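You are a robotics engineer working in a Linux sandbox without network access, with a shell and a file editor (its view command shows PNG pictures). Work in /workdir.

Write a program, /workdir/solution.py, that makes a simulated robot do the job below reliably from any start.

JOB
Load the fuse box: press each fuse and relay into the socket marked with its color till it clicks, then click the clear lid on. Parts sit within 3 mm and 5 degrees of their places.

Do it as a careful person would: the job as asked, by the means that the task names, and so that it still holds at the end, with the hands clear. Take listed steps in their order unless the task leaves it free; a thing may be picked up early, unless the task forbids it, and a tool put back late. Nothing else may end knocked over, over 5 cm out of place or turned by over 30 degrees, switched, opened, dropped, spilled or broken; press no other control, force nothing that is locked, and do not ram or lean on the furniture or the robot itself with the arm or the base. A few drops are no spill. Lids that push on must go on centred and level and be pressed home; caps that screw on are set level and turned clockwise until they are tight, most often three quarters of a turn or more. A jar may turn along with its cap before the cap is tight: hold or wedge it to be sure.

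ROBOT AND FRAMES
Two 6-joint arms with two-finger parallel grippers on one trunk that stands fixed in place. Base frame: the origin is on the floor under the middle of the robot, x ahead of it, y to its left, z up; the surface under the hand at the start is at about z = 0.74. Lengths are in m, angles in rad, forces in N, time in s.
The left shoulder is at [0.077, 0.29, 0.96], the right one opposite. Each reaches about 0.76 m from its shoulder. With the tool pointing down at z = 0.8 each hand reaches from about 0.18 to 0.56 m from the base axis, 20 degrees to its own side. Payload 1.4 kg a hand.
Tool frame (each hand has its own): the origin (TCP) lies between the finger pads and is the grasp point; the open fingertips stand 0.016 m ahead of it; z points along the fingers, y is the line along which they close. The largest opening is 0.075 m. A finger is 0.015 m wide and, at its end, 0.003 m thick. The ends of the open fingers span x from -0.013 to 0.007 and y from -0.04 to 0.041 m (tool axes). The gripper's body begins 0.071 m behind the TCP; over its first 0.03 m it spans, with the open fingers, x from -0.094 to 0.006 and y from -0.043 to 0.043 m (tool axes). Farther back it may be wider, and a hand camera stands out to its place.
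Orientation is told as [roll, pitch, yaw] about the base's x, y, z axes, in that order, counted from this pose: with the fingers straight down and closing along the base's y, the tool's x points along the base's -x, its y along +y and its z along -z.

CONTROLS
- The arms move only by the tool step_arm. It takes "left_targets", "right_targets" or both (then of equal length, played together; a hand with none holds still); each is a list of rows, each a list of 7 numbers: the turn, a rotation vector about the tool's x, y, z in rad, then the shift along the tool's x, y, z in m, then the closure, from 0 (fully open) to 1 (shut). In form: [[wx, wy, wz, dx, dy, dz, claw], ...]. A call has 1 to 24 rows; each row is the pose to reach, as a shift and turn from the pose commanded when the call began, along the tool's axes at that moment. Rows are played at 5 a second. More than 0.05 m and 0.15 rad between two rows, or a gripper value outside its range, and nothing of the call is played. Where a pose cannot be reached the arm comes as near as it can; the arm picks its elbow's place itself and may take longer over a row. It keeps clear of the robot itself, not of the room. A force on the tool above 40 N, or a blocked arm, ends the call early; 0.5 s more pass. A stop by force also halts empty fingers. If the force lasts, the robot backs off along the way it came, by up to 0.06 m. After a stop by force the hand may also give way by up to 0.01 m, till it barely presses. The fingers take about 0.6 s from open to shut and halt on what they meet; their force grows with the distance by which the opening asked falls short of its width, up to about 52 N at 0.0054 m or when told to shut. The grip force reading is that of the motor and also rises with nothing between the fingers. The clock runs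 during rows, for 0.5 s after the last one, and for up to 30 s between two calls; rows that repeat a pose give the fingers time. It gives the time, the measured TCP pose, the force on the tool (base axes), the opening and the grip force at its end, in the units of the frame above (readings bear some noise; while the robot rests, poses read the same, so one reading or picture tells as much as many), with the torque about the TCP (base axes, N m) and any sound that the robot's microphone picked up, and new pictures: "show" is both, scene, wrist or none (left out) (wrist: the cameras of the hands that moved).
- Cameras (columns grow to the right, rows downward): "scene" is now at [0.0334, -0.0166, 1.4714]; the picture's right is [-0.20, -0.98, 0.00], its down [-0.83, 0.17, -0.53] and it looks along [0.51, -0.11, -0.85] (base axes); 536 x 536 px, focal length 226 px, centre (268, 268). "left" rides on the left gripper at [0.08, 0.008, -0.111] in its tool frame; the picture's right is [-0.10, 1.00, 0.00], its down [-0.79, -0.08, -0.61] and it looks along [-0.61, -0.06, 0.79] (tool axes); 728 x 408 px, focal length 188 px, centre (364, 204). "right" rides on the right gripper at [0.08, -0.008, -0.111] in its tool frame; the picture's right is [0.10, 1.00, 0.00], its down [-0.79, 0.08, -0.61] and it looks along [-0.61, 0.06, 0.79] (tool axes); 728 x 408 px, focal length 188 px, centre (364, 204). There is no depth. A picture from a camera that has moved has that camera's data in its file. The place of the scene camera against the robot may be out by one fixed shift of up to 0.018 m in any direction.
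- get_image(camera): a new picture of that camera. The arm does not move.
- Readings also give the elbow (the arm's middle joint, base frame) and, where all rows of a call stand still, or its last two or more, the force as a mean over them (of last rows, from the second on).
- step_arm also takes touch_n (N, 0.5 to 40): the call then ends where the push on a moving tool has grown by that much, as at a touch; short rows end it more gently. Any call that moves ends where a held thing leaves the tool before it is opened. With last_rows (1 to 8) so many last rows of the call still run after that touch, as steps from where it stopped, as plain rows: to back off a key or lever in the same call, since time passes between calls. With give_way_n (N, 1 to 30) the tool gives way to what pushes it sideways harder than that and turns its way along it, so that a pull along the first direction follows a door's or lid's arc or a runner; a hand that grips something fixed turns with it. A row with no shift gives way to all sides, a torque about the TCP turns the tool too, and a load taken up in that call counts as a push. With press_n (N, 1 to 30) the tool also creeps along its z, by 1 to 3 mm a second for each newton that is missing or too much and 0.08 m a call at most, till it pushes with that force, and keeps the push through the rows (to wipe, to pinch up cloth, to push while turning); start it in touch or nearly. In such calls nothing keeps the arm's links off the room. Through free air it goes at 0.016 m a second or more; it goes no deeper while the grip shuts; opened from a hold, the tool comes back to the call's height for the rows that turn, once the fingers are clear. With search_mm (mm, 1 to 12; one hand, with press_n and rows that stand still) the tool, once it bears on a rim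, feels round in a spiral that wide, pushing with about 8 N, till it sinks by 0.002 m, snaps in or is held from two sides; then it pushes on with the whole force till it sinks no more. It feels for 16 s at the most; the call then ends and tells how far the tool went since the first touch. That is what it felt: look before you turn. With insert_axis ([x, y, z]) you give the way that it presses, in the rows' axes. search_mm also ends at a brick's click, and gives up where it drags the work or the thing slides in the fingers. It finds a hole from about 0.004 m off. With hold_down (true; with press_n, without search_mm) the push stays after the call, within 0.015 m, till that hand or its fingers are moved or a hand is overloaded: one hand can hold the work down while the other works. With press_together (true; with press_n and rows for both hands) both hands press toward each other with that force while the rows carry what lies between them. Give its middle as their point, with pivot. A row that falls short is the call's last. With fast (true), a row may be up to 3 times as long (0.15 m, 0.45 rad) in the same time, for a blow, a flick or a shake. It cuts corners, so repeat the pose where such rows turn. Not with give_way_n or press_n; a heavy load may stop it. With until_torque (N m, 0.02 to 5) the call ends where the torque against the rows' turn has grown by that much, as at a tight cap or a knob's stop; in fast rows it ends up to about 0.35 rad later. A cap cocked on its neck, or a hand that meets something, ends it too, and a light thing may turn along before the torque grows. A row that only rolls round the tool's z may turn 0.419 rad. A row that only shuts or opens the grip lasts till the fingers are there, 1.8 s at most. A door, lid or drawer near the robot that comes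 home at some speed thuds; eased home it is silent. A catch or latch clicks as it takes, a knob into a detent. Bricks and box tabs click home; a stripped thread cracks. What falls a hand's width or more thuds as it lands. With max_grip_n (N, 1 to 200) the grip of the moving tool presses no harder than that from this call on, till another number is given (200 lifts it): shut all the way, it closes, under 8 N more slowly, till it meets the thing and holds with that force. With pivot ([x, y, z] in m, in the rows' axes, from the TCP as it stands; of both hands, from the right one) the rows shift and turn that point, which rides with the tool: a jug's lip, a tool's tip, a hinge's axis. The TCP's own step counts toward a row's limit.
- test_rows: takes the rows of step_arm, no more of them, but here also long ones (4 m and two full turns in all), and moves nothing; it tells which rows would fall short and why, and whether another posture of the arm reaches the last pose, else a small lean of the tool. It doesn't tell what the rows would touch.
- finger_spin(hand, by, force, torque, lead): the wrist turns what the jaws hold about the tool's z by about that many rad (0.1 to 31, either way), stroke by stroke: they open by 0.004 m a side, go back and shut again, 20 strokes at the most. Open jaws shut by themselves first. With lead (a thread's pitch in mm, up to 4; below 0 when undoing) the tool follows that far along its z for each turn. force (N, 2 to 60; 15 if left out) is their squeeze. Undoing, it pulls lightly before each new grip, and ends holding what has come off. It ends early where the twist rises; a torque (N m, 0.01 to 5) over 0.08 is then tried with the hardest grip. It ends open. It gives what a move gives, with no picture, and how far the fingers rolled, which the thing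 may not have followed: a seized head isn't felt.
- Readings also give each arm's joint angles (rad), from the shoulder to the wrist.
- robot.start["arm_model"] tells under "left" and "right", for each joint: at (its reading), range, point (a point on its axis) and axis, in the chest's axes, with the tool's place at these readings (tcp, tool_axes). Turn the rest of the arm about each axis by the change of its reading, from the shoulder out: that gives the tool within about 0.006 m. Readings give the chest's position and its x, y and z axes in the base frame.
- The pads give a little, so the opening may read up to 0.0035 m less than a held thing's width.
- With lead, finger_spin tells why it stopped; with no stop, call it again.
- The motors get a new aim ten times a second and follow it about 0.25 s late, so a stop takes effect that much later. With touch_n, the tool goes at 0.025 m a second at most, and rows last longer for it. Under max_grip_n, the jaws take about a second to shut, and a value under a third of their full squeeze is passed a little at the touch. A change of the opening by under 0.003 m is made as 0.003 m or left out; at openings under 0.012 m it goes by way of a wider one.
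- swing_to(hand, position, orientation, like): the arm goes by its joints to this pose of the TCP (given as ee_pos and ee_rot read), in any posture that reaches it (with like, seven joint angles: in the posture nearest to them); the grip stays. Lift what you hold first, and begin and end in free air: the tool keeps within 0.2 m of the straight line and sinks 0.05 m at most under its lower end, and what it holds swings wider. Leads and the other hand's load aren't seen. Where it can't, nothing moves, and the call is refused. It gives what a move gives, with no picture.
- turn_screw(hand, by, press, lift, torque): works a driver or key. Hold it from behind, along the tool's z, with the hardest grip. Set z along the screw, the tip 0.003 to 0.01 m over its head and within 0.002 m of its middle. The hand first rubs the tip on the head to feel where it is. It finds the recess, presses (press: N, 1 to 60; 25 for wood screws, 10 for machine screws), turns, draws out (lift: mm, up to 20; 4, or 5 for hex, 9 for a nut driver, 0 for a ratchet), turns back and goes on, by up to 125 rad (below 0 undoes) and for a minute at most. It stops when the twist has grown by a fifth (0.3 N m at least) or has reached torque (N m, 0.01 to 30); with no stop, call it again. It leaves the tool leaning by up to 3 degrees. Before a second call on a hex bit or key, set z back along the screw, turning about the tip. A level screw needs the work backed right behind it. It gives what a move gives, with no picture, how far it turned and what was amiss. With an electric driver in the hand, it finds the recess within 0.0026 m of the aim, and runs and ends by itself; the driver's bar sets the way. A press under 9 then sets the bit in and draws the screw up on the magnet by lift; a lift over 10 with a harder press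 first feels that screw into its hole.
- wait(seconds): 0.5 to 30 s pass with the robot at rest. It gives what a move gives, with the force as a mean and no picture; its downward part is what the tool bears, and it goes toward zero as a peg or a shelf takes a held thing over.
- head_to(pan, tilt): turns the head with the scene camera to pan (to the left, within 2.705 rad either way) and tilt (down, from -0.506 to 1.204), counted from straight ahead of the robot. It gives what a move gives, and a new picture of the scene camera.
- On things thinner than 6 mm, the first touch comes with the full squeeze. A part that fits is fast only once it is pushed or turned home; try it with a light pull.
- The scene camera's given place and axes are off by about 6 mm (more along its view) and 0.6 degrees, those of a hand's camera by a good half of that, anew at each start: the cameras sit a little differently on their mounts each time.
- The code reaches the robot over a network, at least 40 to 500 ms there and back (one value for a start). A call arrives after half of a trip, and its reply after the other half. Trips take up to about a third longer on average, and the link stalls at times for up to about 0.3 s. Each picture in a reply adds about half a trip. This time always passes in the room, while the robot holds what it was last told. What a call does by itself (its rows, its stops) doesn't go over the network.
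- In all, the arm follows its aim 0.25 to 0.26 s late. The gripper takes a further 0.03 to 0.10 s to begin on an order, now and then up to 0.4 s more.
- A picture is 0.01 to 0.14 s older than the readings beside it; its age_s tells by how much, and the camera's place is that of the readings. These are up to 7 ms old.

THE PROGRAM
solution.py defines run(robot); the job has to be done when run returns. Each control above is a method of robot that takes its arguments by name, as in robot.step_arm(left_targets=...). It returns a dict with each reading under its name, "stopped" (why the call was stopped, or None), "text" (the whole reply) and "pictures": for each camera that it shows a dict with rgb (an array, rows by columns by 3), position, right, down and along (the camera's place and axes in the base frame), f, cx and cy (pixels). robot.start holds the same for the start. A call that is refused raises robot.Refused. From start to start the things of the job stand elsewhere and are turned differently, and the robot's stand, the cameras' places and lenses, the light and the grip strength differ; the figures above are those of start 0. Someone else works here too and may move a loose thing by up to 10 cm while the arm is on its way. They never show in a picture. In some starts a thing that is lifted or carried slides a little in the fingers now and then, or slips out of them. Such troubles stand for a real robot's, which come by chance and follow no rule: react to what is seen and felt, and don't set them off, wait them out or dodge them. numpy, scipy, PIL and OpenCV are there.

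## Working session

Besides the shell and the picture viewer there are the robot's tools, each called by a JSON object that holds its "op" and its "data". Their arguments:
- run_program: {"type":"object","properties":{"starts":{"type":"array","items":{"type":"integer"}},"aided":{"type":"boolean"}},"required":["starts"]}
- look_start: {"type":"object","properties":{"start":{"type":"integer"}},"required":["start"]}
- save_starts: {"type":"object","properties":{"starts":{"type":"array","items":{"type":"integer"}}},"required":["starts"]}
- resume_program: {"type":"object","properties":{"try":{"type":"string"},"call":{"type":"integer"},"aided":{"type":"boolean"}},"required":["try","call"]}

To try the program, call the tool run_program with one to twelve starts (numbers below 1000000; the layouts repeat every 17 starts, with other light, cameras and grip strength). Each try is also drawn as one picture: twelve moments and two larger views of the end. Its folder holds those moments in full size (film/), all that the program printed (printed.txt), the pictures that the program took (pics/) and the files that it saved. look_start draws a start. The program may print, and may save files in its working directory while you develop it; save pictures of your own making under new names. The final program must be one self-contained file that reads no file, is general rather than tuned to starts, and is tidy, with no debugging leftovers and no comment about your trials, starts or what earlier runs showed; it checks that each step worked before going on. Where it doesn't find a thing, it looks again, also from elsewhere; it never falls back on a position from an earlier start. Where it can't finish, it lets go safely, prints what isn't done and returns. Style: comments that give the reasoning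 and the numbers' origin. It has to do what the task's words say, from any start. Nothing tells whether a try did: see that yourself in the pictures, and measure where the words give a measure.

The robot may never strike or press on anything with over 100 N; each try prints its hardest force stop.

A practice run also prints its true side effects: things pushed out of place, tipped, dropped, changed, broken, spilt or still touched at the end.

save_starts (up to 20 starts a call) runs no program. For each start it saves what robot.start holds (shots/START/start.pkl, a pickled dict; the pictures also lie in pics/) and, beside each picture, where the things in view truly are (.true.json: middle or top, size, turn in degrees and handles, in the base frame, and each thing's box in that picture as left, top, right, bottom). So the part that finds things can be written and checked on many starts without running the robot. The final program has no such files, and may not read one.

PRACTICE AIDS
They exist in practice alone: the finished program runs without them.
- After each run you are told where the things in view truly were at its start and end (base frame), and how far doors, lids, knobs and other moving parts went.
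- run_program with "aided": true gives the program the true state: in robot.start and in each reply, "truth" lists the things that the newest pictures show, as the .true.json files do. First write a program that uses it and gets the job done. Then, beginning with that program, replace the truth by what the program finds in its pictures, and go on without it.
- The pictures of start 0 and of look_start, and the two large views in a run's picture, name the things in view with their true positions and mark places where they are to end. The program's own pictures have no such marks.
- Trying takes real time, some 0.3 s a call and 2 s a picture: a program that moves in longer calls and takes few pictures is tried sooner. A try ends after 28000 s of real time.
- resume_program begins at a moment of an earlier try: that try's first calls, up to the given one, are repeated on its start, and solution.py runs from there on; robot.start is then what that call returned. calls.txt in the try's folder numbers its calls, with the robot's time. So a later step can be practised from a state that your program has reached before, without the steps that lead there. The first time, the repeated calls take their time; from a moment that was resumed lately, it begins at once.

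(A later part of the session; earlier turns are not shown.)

View /workdir/v/a.png

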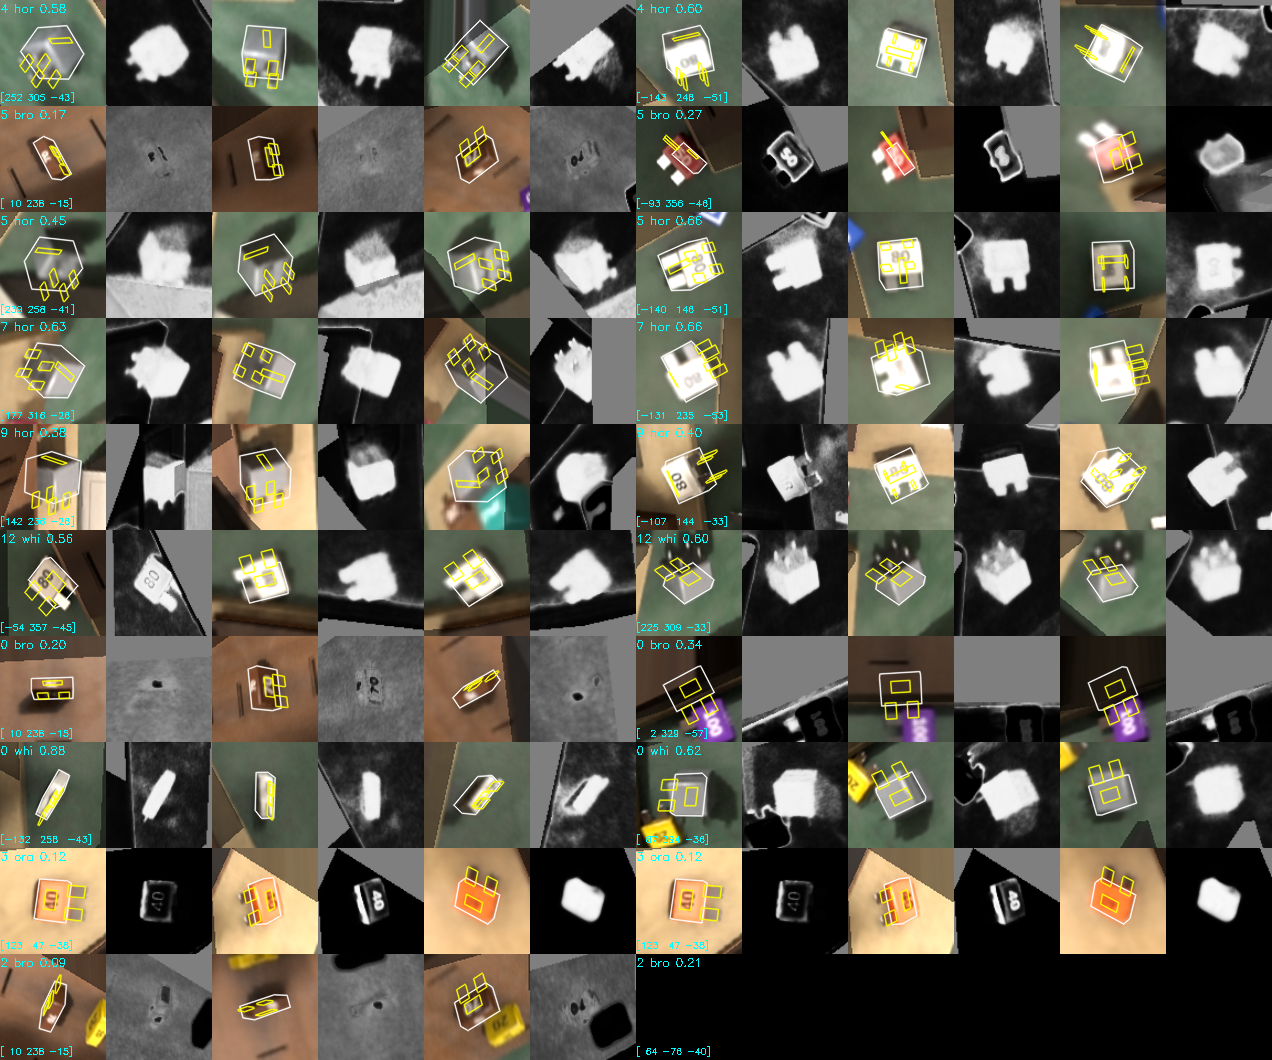

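```bash
cd /workdir && ls && ls t src runs | head -120 && wc -l src/*.py
```

```text
__pycache__
build.sh
dev.py
fusebox.py
hooks.py
kin.py
loc.py
mont.py
pics
py
runs
shots
solution.py
src
start0
t
v
runs:
002_start1
003_start0
004_start0
004_start2
004_start9
005_start0
006_start1
007_start1
008_start9
009_start1
010_start1
010_start5
011_start1
011_start5
012_start1
013_start1
014_start0
014_start2
014_start4
014_start5
015_start1
015_start10
015_start11
015_start12
015_start13
015_start14
015_start15
015_start3
015_start6
015_start7
015_start8
015_start9
016_start17
016_start19
016_start21
016_start25
016_start30
016_start33

src:
10_geometry.py
20_equipment.py
30_pictures.py
35_parts.py
40_calibration.py
50_motion.py
60_survey.py

t:
br.py
cl.py
col.pkl
col.py
col2.py
det.py
ekf.py
ev.py
ev2.py
fing.py
fp.py
fr.py
fr2.py
lid1.py
o.py
o2.py
probe_insert.py
s1.py
s2.py
s3.py
v.py
  259 src/10_geometry.py
  169 src/20_equipment.py
  160 src/30_pictures.py
  305 src/35_parts.py
  145 src/40_calibration.py
  262 src/50_motion.py
  117 src/60_survey.py
 1417 total
```

```bash
cd /workdir && cat src/00* 2>/dev/null; cat src/10_geometry.py src/20_equipment.py
```

```text
"""Load the fuse box: eight fuses, three relays, then the clear lid."""
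import functools
import itertools

import cv2
import numpy as np
from scipy import ndimage
from scipy.sparse.csgraph import dijkstra
from scipy.spatial import ConvexHull, KDTree
from scipy.spatial.transform import Rotation

MM = 0.001
DEG = np.pi / 180
UP = np.array([0.0, 0.0, 1.0])


# ---------------------------------------------------------------- rigid motions
# Poses are 4 x 4 matrices; all helpers also take stacks of them.

def pose(rotation=np.eye(3), position=(0, 0, 0)):
    rotation, position = np.asarray(rotation, float), np.asarray(position, float)
    out = np.zeros(np.broadcast_shapes(rotation.shape[:-2], position.shape[:-1]) + (4, 4))
    out[..., :3, :3], out[..., :3, 3], out[..., 3, 3] = rotation, position, 1
    return out


def shift(position):
    return pose(position=position)


def turn(axis, angle):
    """Rotation about the x (0), y (1) or z (2) axis."""
    angle = np.asarray(angle, float)
    i, j = (axis + 1) % 3, (axis + 2) % 3
    out = np.zeros(angle.shape + (4, 4))
    out[..., axis, axis] = out[..., 3, 3] = 1
    out[..., i, i] = out[..., j, j] = np.cos(angle)
    out[..., j, i], out[..., i, j] = np.sin(angle), -np.sin(angle)
    return out


def inv(frame):
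    back = np.swapaxes(frame[..., :3, :3], -1, -2)
    return pose(back, -(back @ frame[..., :3, 3:])[..., 0])


def apply(frame, points):
    """Points (n, 3), given in a frame, as seen from outside it."""
    return points @ np.swapaxes(frame[..., :3, :3], -1, -2) + frame[..., None, :3, 3]


def twist(frame):
    """Rotation vector and shift of one pose."""
    return np.r_[Rotation.from_matrix(frame[:3, :3]).as_rotvec(), frame[:3, 3]]


def untwist(six):
    six = np.asarray(six, float)
    return pose(Rotation.from_rotvec(np.array(six[..., :3])).as_matrix(), six[..., 3:])


def norm(vectors):
    return np.linalg.norm(vectors, axis=-1)


def unit(vectors):
    return vectors / np.maximum(norm(vectors), 1e-12)[..., None]


def grid(*axes):
    """All combinations of the given values, one array for each axis."""
    return [a.ravel() for a in np.meshgrid(*axes, indexing="ij")]


# ---------------------------------------------------------------- arm kinematics
# Link sizes and joint ranges are those of robot.start["arm_model"]. The six angles are:
# swivel, shoulder, elbow, wrist pitch, wrist side tilt, roll.

ARM_BASE = {"left": np.array([0.06, 0.3, 0.96]), "right": np.array([0.06, -0.3, 0.96])}
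SHOULDER_OUT, UPPER_ARM, WRIST_LINK = 0.02, 0.264, 0.074
FOREARM, FOREARM_BEND = np.hypot(0.245, 0.06), np.arctan2(0.06, 0.245)
WRIST_TO_TCP = np.array([0.044, 0.0, 0.1663])
TOOL_DOWN = pose(np.diag([-1.0, 1.0, -1.0]))
# The elbow is kept 0.2 rad short of straight, where small shifts would need large turns.
JOINT_LOW = np.array([-1.6, -1.0, FOREARM_BEND + 0.2, -1.536, -1.536, -2.059])
JOINT_HIGH = np.array([1.6, 2.059, 2.9, 1.536, 1.536, 2.059])


def arm_points(side, q):
    """Elbow, wrist pitch joint and wrist centre."""
    swivel, shoulder, elbow, pitch = np.moveaxis(q[..., :4], -1, 0)
    out = np.stack([np.cos(swivel), np.sin(swivel), 0 * swivel], -1)
    point, points = ARM_BASE[side] + SHOULDER_OUT * out, []
    for length, lean in ((UPPER_ARM, shoulder), (FOREARM, shoulder + elbow - FOREARM_BEND),
                         (WRIST_LINK, shoulder + elbow + pitch)):
        point = point + length * (np.sin(lean)[..., None] * out + np.cos(lean)[..., None] * UP)
        points.append(point)
    return points


def forward(side, q):
    frame = (turn(2, q[..., 0]) @ turn(1, q[..., 1:4].sum(-1) - np.pi) @ turn(0, q[..., 4])
             @ turn(2, q[..., 5]) @ TOOL_DOWN)
    frame[..., :3, 3] = arm_points(side, q)[2] + frame[..., :3, :3] @ WRIST_TO_TCP
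    return frame


def inverse(side, tool):
    """Joint angles (elbow up) for tool poses; out of reach shows as an elbow out of range."""
    wrist = tool[..., :3, 3] - tool[..., :3, :3] @ WRIST_TO_TCP - ARM_BASE[side]
    swivel = np.arctan2(wrist[..., 1], wrist[..., 0])
    m = turn(2, -swivel) @ tool @ TOOL_DOWN
    pitch = np.arctan2(m[..., 0, 2], m[..., 2, 2])
    out = np.hypot(wrist[..., 0], wrist[..., 1]) - SHOULDER_OUT + WRIST_LINK * np.sin(pitch)
    up = wrist[..., 2] + WRIST_LINK * np.cos(pitch)
    cosine = (out ** 2 + up ** 2 - UPPER_ARM ** 2 - FOREARM ** 2) / (2 * UPPER_ARM * FOREARM)
    bend = np.arccos(np.clip(cosine, -1, 1))
    shoulder = np.arctan2(out, up) - np.arctan2(FOREARM * np.sin(bend), UPPER_ARM + FOREARM * np.cos(bend))
    elbow = bend + FOREARM_BEND
    return np.stack([swivel, shoulder, elbow, pitch + np.pi - shoulder - elbow,
                     -np.arcsin(np.clip(m[..., 1, 2], -1, 1)), np.arctan2(m[..., 1, 0], m[..., 1, 1])], -1)


def joint_room(q):
    """How far the nearest joint is from its end; below 0 the pose is out of reach."""
    return np.minimum(q - JOINT_LOW, JOINT_HIGH - q).min(-1)


def jacobian(side, q):
    """Turn (rows 0-2) and shift (rows 3-5) of the TCP in base axes for each joint."""
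    here, step = forward(side, q), 1e-6
    moved = forward(side, q + step * np.eye(6))
    spin = Rotation.from_matrix(moved[:, :3, :3] @ here[:3, :3].T).as_rotvec()
    return np.c_[spin, moved[:, :3, 3] - here[:3, 3]].T / step


def gravity_load(q):
    """Rough gravity torque (N m) on each joint; it only scales the sag that is calibrated."""
    def energy(angles):
        elbow, wrist, _ = arm_points("left", angles)
        hand = apply(forward("left", angles), np.array([[-0.035, 0, -0.11]]))[..., 0, :]
        return 9.81 * (1.2 * elbow[..., 2] + 0.95 * wrist[..., 2] + 0.9 * hand[..., 2])
    q = q[..., None, :]
    return (energy(q + 1e-5 * np.eye(6)) - energy(q)) / 1e-5


# ---------------------------------------------------------------- shapes

def corners(x, y, z):
    """Corners (m) of a box whose three ranges are given in mm."""
    return np.array(list(itertools.product(x, y, z)), float) * MM


class Solid:
    """A union of convex pieces, for clearance and line-of-sight checks.

    `points` lie along its edges, `step` mm apart (one value, or one for each piece).
    """

    def __init__(self, *pieces, step=10):
        self.planes, points = [], []
        for piece, spacing in zip(pieces, np.broadcast_to(step, len(pieces))):
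            planes = np.unique(ConvexHull(piece).equations.round(6), axis=0)
            touches = np.abs(piece @ planes[:, :3].T + planes[:, 3]) < 1e-5
            self.planes.append(planes.astype(np.float32))
            points += [np.linspace(piece[i], piece[j], 2 + int(norm(piece[i] - piece[j]) / (spacing * MM)))
                       for i, j in itertools.combinations(range(len(piece)), 2) if (touches[i] & touches[j]).sum() > 1]
        self.points = np.unique(np.vstack(points).round(6), axis=0)
        self.low, self.high = self.points.min(0), self.points.max(0)
        self.box = corners(*np.c_[self.low, self.high] / MM)

    def distance(self, points):
        """Lower bound of the distance to points in the solid's frame; below 0 inside."""
        flat = points.reshape(-1, 3).astype(np.float32).T
        gaps = [(p[:, :3] @ flat + p[:, 3:]).max(0) for p in self.planes]
        return np.min(gaps, 0).reshape(points.shape[:-1])

    def entry(self, eye, points, grow=0.0):
        """How far along the way from the eye to each point the solid, grown by a margin, is met; or inf."""
        first, rays = np.full(len(points), np.inf), (points - eye).T.astype(np.float32)
        for p in self.planes:
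            start = (p[:, :3] @ eye + p[:, 3] - grow).astype(np.float32)[:, None]
            rate = p[:, :3] @ rays
            cross = -start / np.where(np.abs(rate) < 1e-9, 1e-9, rate)
            enter = np.where(rate < 0, cross, 0).max(0)
            first = np.where(enter < np.where(rate < 0, np.inf, cross).min(0), np.minimum(enter, first), first)
        return first


def entries(eye, points, things, grow=0.0):
    """The first entry into any of some (pose, solid) things, as for a single solid."""
    first = np.full(len(points), np.inf)
    rays = unit(points - eye)
    for frame, solid in things:
        middle, back = apply(frame, solid.box).mean(0) - eye, inv(frame)
        near = np.flatnonzero(middle @ middle - (rays @ middle) ** 2 < (norm(solid.high - solid.low) / 2 + 0.005) ** 2)
        if len(near):
            first[near] = np.minimum(first[near], solid.entry(apply(back, eye[None])[0], apply(back, points[near]), grow))
    return first


def within(points, low, high):
    return ((points > low) & (points < high)).all(-1)


def clearance(points, things, limit=0.03):
    """Least distance (up to a limit) from each set of points (..., n, 3) to (pose, solid) things."""
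    flat = points.reshape(-1, 3).astype(np.float32)
    gaps = np.full(len(flat), limit, np.float32)
    for frame, solid in things:
        box = apply(frame, solid.box)
        low, high = box.min(0) - limit, box.max(0) + limit
        near = np.flatnonzero((flat[:, 2] < high[2]) & (flat[:, 1] < high[1]) & (flat[:, 1] > low[1]))
        near = near[within(flat[near], low, high)]
        if len(near):
            gaps[near] = np.minimum(gaps[near], solid.distance(apply(inv(frame), flat[near])))
    return gaps.reshape(points.shape[:-1]).min(-1)


def separation(frames, solid, things, limit=0.03):
    """Least distance (up to a limit) between the things and a solid in each of a stack of poses."""
    others, gaps = np.vstack([apply(frame, thing.points) for frame, thing in things]), []
    for i in range(0, len(frames), 200):
        chunk = frames[i:i + 200]
        points = apply(chunk, solid.points)
        near = others[within(others, points.min((0, 1)) - limit, points.max((0, 1)) + limit)]
        gaps.append(clearance(points, things, limit))
        if len(near):
            gaps[-1] = np.minimum(gaps[-1], clearance(apply(inv(chunk), near), [(np.eye(4), solid)], limit))
    return np.concatenate(gaps + [[]])


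# The hand in its tool frame (mm). The tip is as the task gives it; the rest was measured in
# pictures from the other hand: a finger is a wedge, straight on the camera's side (+x) and
# flaring at 45 degrees on the other. Rows: z, least x, thickness.
FINGER_FRONT, FINGER_TIP, FULL_OPENING = 7, 16, 0.075
FINGER_PROFILE = [(16, -11, 3), (-10, -31, 7.5), (-31, -52, 15), (-52, -97, 24), (-71, -97, 26)]
HAND_PIECES = [corners((-100, 10), (-50, 50), (-84, -52)),           # body and finger racks
               corners((-75, -13), (-31, 31), (-140, -84)),          # grip motor
               corners((-110, 22), (-66, 66), (-270, -135)),         # wrist motors, at any roll
               corners((-15, 75), (-12, 12), (-117, -105)),          # camera stalk
               np.array([(x, y, z) for x, z in ((88, -103), (105, -124), (88, -137), (71, -116))
                         for y in (-30, 30)]) * MM]                  # camera
LINK_RADIUS = 0.045
LINK = Solid(corners((-40, 40), (-40, 40), (-30, 290)), step=40)


@functools.cache
def hand_solid(opening_mm, whole):
    fingers, pieces = [], HAND_PIECES if whole else HAND_PIECES[:2]
    for sign, cuts in itertools.product((1, -1), zip(FINGER_PROFILE, FINGER_PROFILE[1:])):
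        fingers.append(np.vstack([corners((back, FINGER_FRONT), sign * (opening_mm / 2 + np.array([0, thick])), (z,))
                                  for z, back, thick in cuts]))
    return Solid(*fingers, *pieces, step=[5, 12, 25, 40] * 2 + [25] * len(pieces))


def hand_shape(opening, whole=True):
    """The hand at an opening; if not whole, just what its own camera has in front of it."""
    return hand_solid(round(float(opening) / MM), whole)
# ---------------------------------------------------------------- the equipment
# Sizes (mm) were measured in the hand cameras' pictures. The bench frame has its origin in
# the middle of the panel's top, x away from the robot and y to the left. Where the bench
# stands is found in the pictures.

MAT_Z, BOARD_Z, HOLDER_Z, LEDGE_Z = -55, -40, -26, -10
BOARD = ((-110, 190), (-340, 340), (MAT_Z, BOARD_Z))
HOLDER = ((-87.3, 126), (180, 332.5), (BOARD_Z, HOLDER_Z))
PANEL = ((-55, 55), (-117, 117), (BOARD_Z, 0))
NAME_PLATE = ((-104, -87.5), (-84.5, 84.5))
HANDLE = ((-6, 6), (-25, 25), (25, 37))                    # in the lid's own frame
HOLDER_SLOTS = {"fuse": [(x, y) for x in (-60, 10) for y in (201, 238, 275, 312)],
                "relay": [(92, y) for y in (200, 256, 312)], "lid": []}
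FUSE_COLOURS = {"yellow": (215, 175, 35), "green": (55, 135, 70), "orange": (215, 90, 35),
                "red": (200, 62, 62), "blue": (70, 105, 205), "brown": (125, 82, 66),
                "white": (240, 240, 240), "purple": (140, 75, 195)}
RELAY_COLOURS = {"horn": (150, 150, 153), "fan": (55, 180, 165), "pump": (235, 118, 158)}
SURFACE_COLOURS = {"mat": (84, 98, 83), "board": (205, 183, 143), "holder": (127, 93, 70)}
PANEL_GREY = np.array([60.0, 60.0, 60.0])
FUSE_ROWS, RELAY_ROWS = (3.5 - np.arange(8)) * 27, (1 - np.arange(3)) * 70
FUSE_SLOT_X, RELAY_SLOT_X = -17.5, 31.6

FIXTURES = Solid(corners(*BOARD), corners(*HOLDER), corners(*PANEL),
                 corners((-59, 59), (-121, 121), (BOARD_Z, LEDGE_Z)),      # ledge for the lid
                 corners((-68, 68), (-142, 142), (BOARD_Z, -33)),          # foot plate
                 corners((-79, 79), (-101, 101), (BOARD_Z, -34)),          # stops round it
                 corners((-42, 42), (-155, 155), (BOARD_Z, -34)),
                 corners((-27, 27), (117, 136), (BOARD_Z, -18)), step=15)  # terminal studs
MAT = Solid(corners((-900, 900), (-1500, 1500), (-300, MAT_Z)), step=9999)
# The instruction leaflet (A3) stands right behind the board and leans back by 30 degrees.
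LEAFLET = Solid(np.vstack([corners((203, 440), (-214, 214), (MAT_Z,)),
                           corners((354, 440), (-214, 214), (208,))]), step=25)
# In the base frame: the beam that carries the arms, the head's post, and the far ends of the
# table, where other papers stand.
ROOM = Solid(corners((-300, 170), (-900, 900), (600, 905)), corners((-150, 90), (-70, 70), (900, 1600)),
             corners((-300, 1300), (600, 1200), (600, 1300)), step=200)


def surface_height(points):
    """Height of the mat, board, holder or panel under bench points."""
    height = np.full(points.shape[:-1], MAT_Z * MM)
    for box in np.array([BOARD, HOLDER, PANEL]) * MM:
        height[within(points[..., :2], *box[:2].T)] = box[2, 1]
    return height


class Edges:
    """Points along straight edges, each with the outward normals of its two faces.

    An edge is part of the outline when just one of its faces is turned to the camera.
    `contrast` is the expected colour step inward, or zero where it is to be read off.
    """

    def __init__(self, rows):
        self.rows = np.asarray(rows, float).reshape(-1, 6, 3)
        self.points, self.along, self.inward, self.face, self.other, self.contrast = self.rows.transpose(1, 0, 2)

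    def __add__(self, more):
        return Edges(np.vstack([self.rows, more.rows]))

    def __getitem__(self, keep):
        return Edges(self.rows[keep])

    def outline(self, eye):
        sight = eye - self.points
        return self[((sight * self.face).sum(1) > 0) != ((sight * self.other).sum(1) > 0)]


def line_edges(start, end, step, inward, face=UP, other=-UP, contrast=(0, 0, 0)):
    """Edge points every `step` mm, leaving out the blurred corners."""
    start, end = np.array(start, float), np.array(end, float)
    length = norm(end - start)
    along, trim = (end - start) / length, min(0.18 * length, 3.5)
    return Edges([[(start + s * along) * MM, along, inward, face, other, contrast]
                  for s in np.linspace(trim, length - trim, max(2, round(length / step)))])


def mark_edges(x, y, z, step, contrast):
    """Edges of a rectangle printed on a level face."""
    ring = np.array([(x[0], y[0], z), (x[1], y[0], z), (x[1], y[1], z), (x[0], y[1], z)], float)
    return sum((line_edges(a, b, step, np.cross(UP, unit(b - a)), contrast=contrast)
                for a, b in zip(ring, np.roll(ring, -1, 0))), Edges([]))


def box_edges(box, step):
    edges, box, axes = Edges([]), np.array(box, float), np.eye(3)
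    for k, a, b in itertools.product(range(3), (0, 1), (0, 1)):
        i, j = (k + 1) % 3, (k + 2) % 3
        face, other = axes[i] * (2 * a - 1), axes[j] * (2 * b - 1)
        foot = axes[i] * box[i, a] + axes[j] * box[j, b]
        edges += line_edges(foot + axes[k] * box[k, 0], foot + axes[k] * box[k, 1], step,
                            -face - other, face, other)
    return edges


def panel_marks():
    """The colour marks' edges, and spots of known colour for finding the panel at all."""
    edges, spots = Edges([]), []
    for y, colour in zip(FUSE_ROWS, FUSE_COLOURS.values()):
        edges += mark_edges((-52, -35.4), (y - 11.75, y + 11.75), 0, 5, colour - PANEL_GREY)
        spots += [(-43.7 + dx, y + dy, *colour) for dx in (-6, 6) for dy in (-9, 0, 9)]
        spots += [(x, y - 7, *PANEL_GREY) for x in (-30, -18, -6)]
    for y, colour in zip(RELAY_ROWS, RELAY_COLOURS.values()):
        edges += mark_edges((2.7, 50.4), (y - 18.3, y + 18.3), 0, 6, colour - PANEL_GREY)
        edges += mark_edges((16.3, 46.8), (y - 15.15, y + 15.15), 0, 6, PANEL_GREY - colour)
        spots += [(x, y + dy, *colour) for x in (9, 31) for dy in (-16.5, 16.5)]
        spots += [(x, y, *colour) for x in (3.5, 15, 48.5)] + [(31, y + dy, *PANEL_GREY) for dy in (-27, 0, 27)]
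    spots = np.array(spots)
    return edges, np.c_[spots[:, :2] * MM, 0 * spots[:, 0]], spots[:, 2:]


PANEL_EDGES, PANEL_SPOTS, PANEL_SPOT_COLOURS = panel_marks()
BENCH_EDGES = box_edges(BOARD, 12) + box_edges(HOLDER, 12) + mark_edges(*NAME_PLATE, BOARD_Z, 12, (-1, -1, -1))


def finger_edges():
    """Outline of the fully open fingers as their own camera sees it."""
    edges = Edges([])
    for sign in (1, -1):
        y = sign * FULL_OPENING / 2 / MM
        edges += line_edges((-10.1, y, 8), (-32.6, y, -22), 4, (0, sign, 0))
        edges += line_edges((7, y + sign * 1.4, 15), (7, y + sign * 5.9, -8), 3, (0, -sign, 0))
        edges += line_edges((7, y + sign * 5.5, -10), (7, y + sign * 14.4, -31), 4, (0, -sign, 0))
    return edges


FINGER_EDGES = finger_edges()


class Part:
    """A fuse, a relay or the lid. Its frame is the panel's when it is seated, moved to the middle of its body."""

    def __init__(self, name, kind, colour, slot):
        self.name, self.kind, self.colour = name, kind, np.array(colour, float)
        # `lookalikes` are the turns that leave the bare body looking the same, or within 2.5 mm of it.
        # `prints` pair each printed zone with the face round it; a relay's name runs across the slots.
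        self.ink = -1 if name in ("yellow", "orange", "white", "horn", "pump") else 1
        if kind == "fuse":
            half, self.pin_length, self.lookalikes = np.array([14.6, 4.45, 10.8]), 12.5, turn(0, [0, np.pi])
            pins = [((x - 4, x + 4), (-0.5, 0.5)) for x in (-8.15, 8.15)]
            self.prints = [(corners((-7, 7), (y,), (-4.5, 4.5)), corners((-12.5, 12.5), (y,), (-8.5, 8.5))) for y in (-4.45, 4.45)]
            self.prints.append((corners((-4.5, 4.5), (-2.5, 2.5), (half[2],)), corners((-12.5, 12.5), (-2.5, 2.5), (half[2],))))
        elif kind == "relay":
            half, self.pin_length = np.array([14.0, 14.0, 12.75]), 11.5
            tips = np.vstack([turn(0, np.arange(4) * np.pi / 2), turn(1, [-np.pi / 2, np.pi / 2])])
            self.lookalikes = np.vstack([tips, tips @ turn(2, np.pi / 2)])
            pins = [((x - 3.15, x + 3.15), (y - 0.5, y + 0.5)) for x in (-8, 8) for y in (-8, 8)]
            self.prints = [(corners((-2.5, 2.5), (-10, 10), (half[2],)), corners((-10, 10), (-10, 10), (half[2],)))]
        else:
            half, self.pin_length, self.lookalikes = np.array([59.0, 121.0, 25.0]), 0, np.eye(4)[None]
            pins, self.prints = [], []
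        box, step = np.c_[-half, half], half.max() / 6
        self.pins = [corners(x, y, (-half[2] - self.pin_length, -half[2])) for x, y in pins]
        self.half, self.body, self.edges = half * MM, Solid(corners(*box), step=2.5 * step), box_edges(box, step ** 0.7)
        extras = [corners(*HANDLE)] if kind == "lid" else self.pins
        self.solid = Solid(corners(*box), *extras, step=[min(2.5 * step, 15)] + [13] * len(extras))
        self.tip = np.array([[0, 0, -half[2] - self.pin_length]]) * MM
        self.socket = shift((np.array(slot) + half * UP) * MM)        # seated, in the panel's frame
        self.pose = None                                              # in the bench frame, or in the hand that holds it
        self.seated = False

    def __str__(self):
        return f"{self.name} {self.kind}"


def all_parts():
    return ([Part(name, "fuse", colour, (FUSE_SLOT_X, y, 0)) for (name, colour), y in zip(FUSE_COLOURS.items(), FUSE_ROWS)]
            + [Part(name, "relay", colour, (RELAY_SLOT_X, y, 0)) for (name, colour), y in zip(RELAY_COLOURS.items(), RELAY_ROWS)]
            + [Part("clear", "lid", PANEL_GREY, (0, 0, LEDGE_Z))])
```

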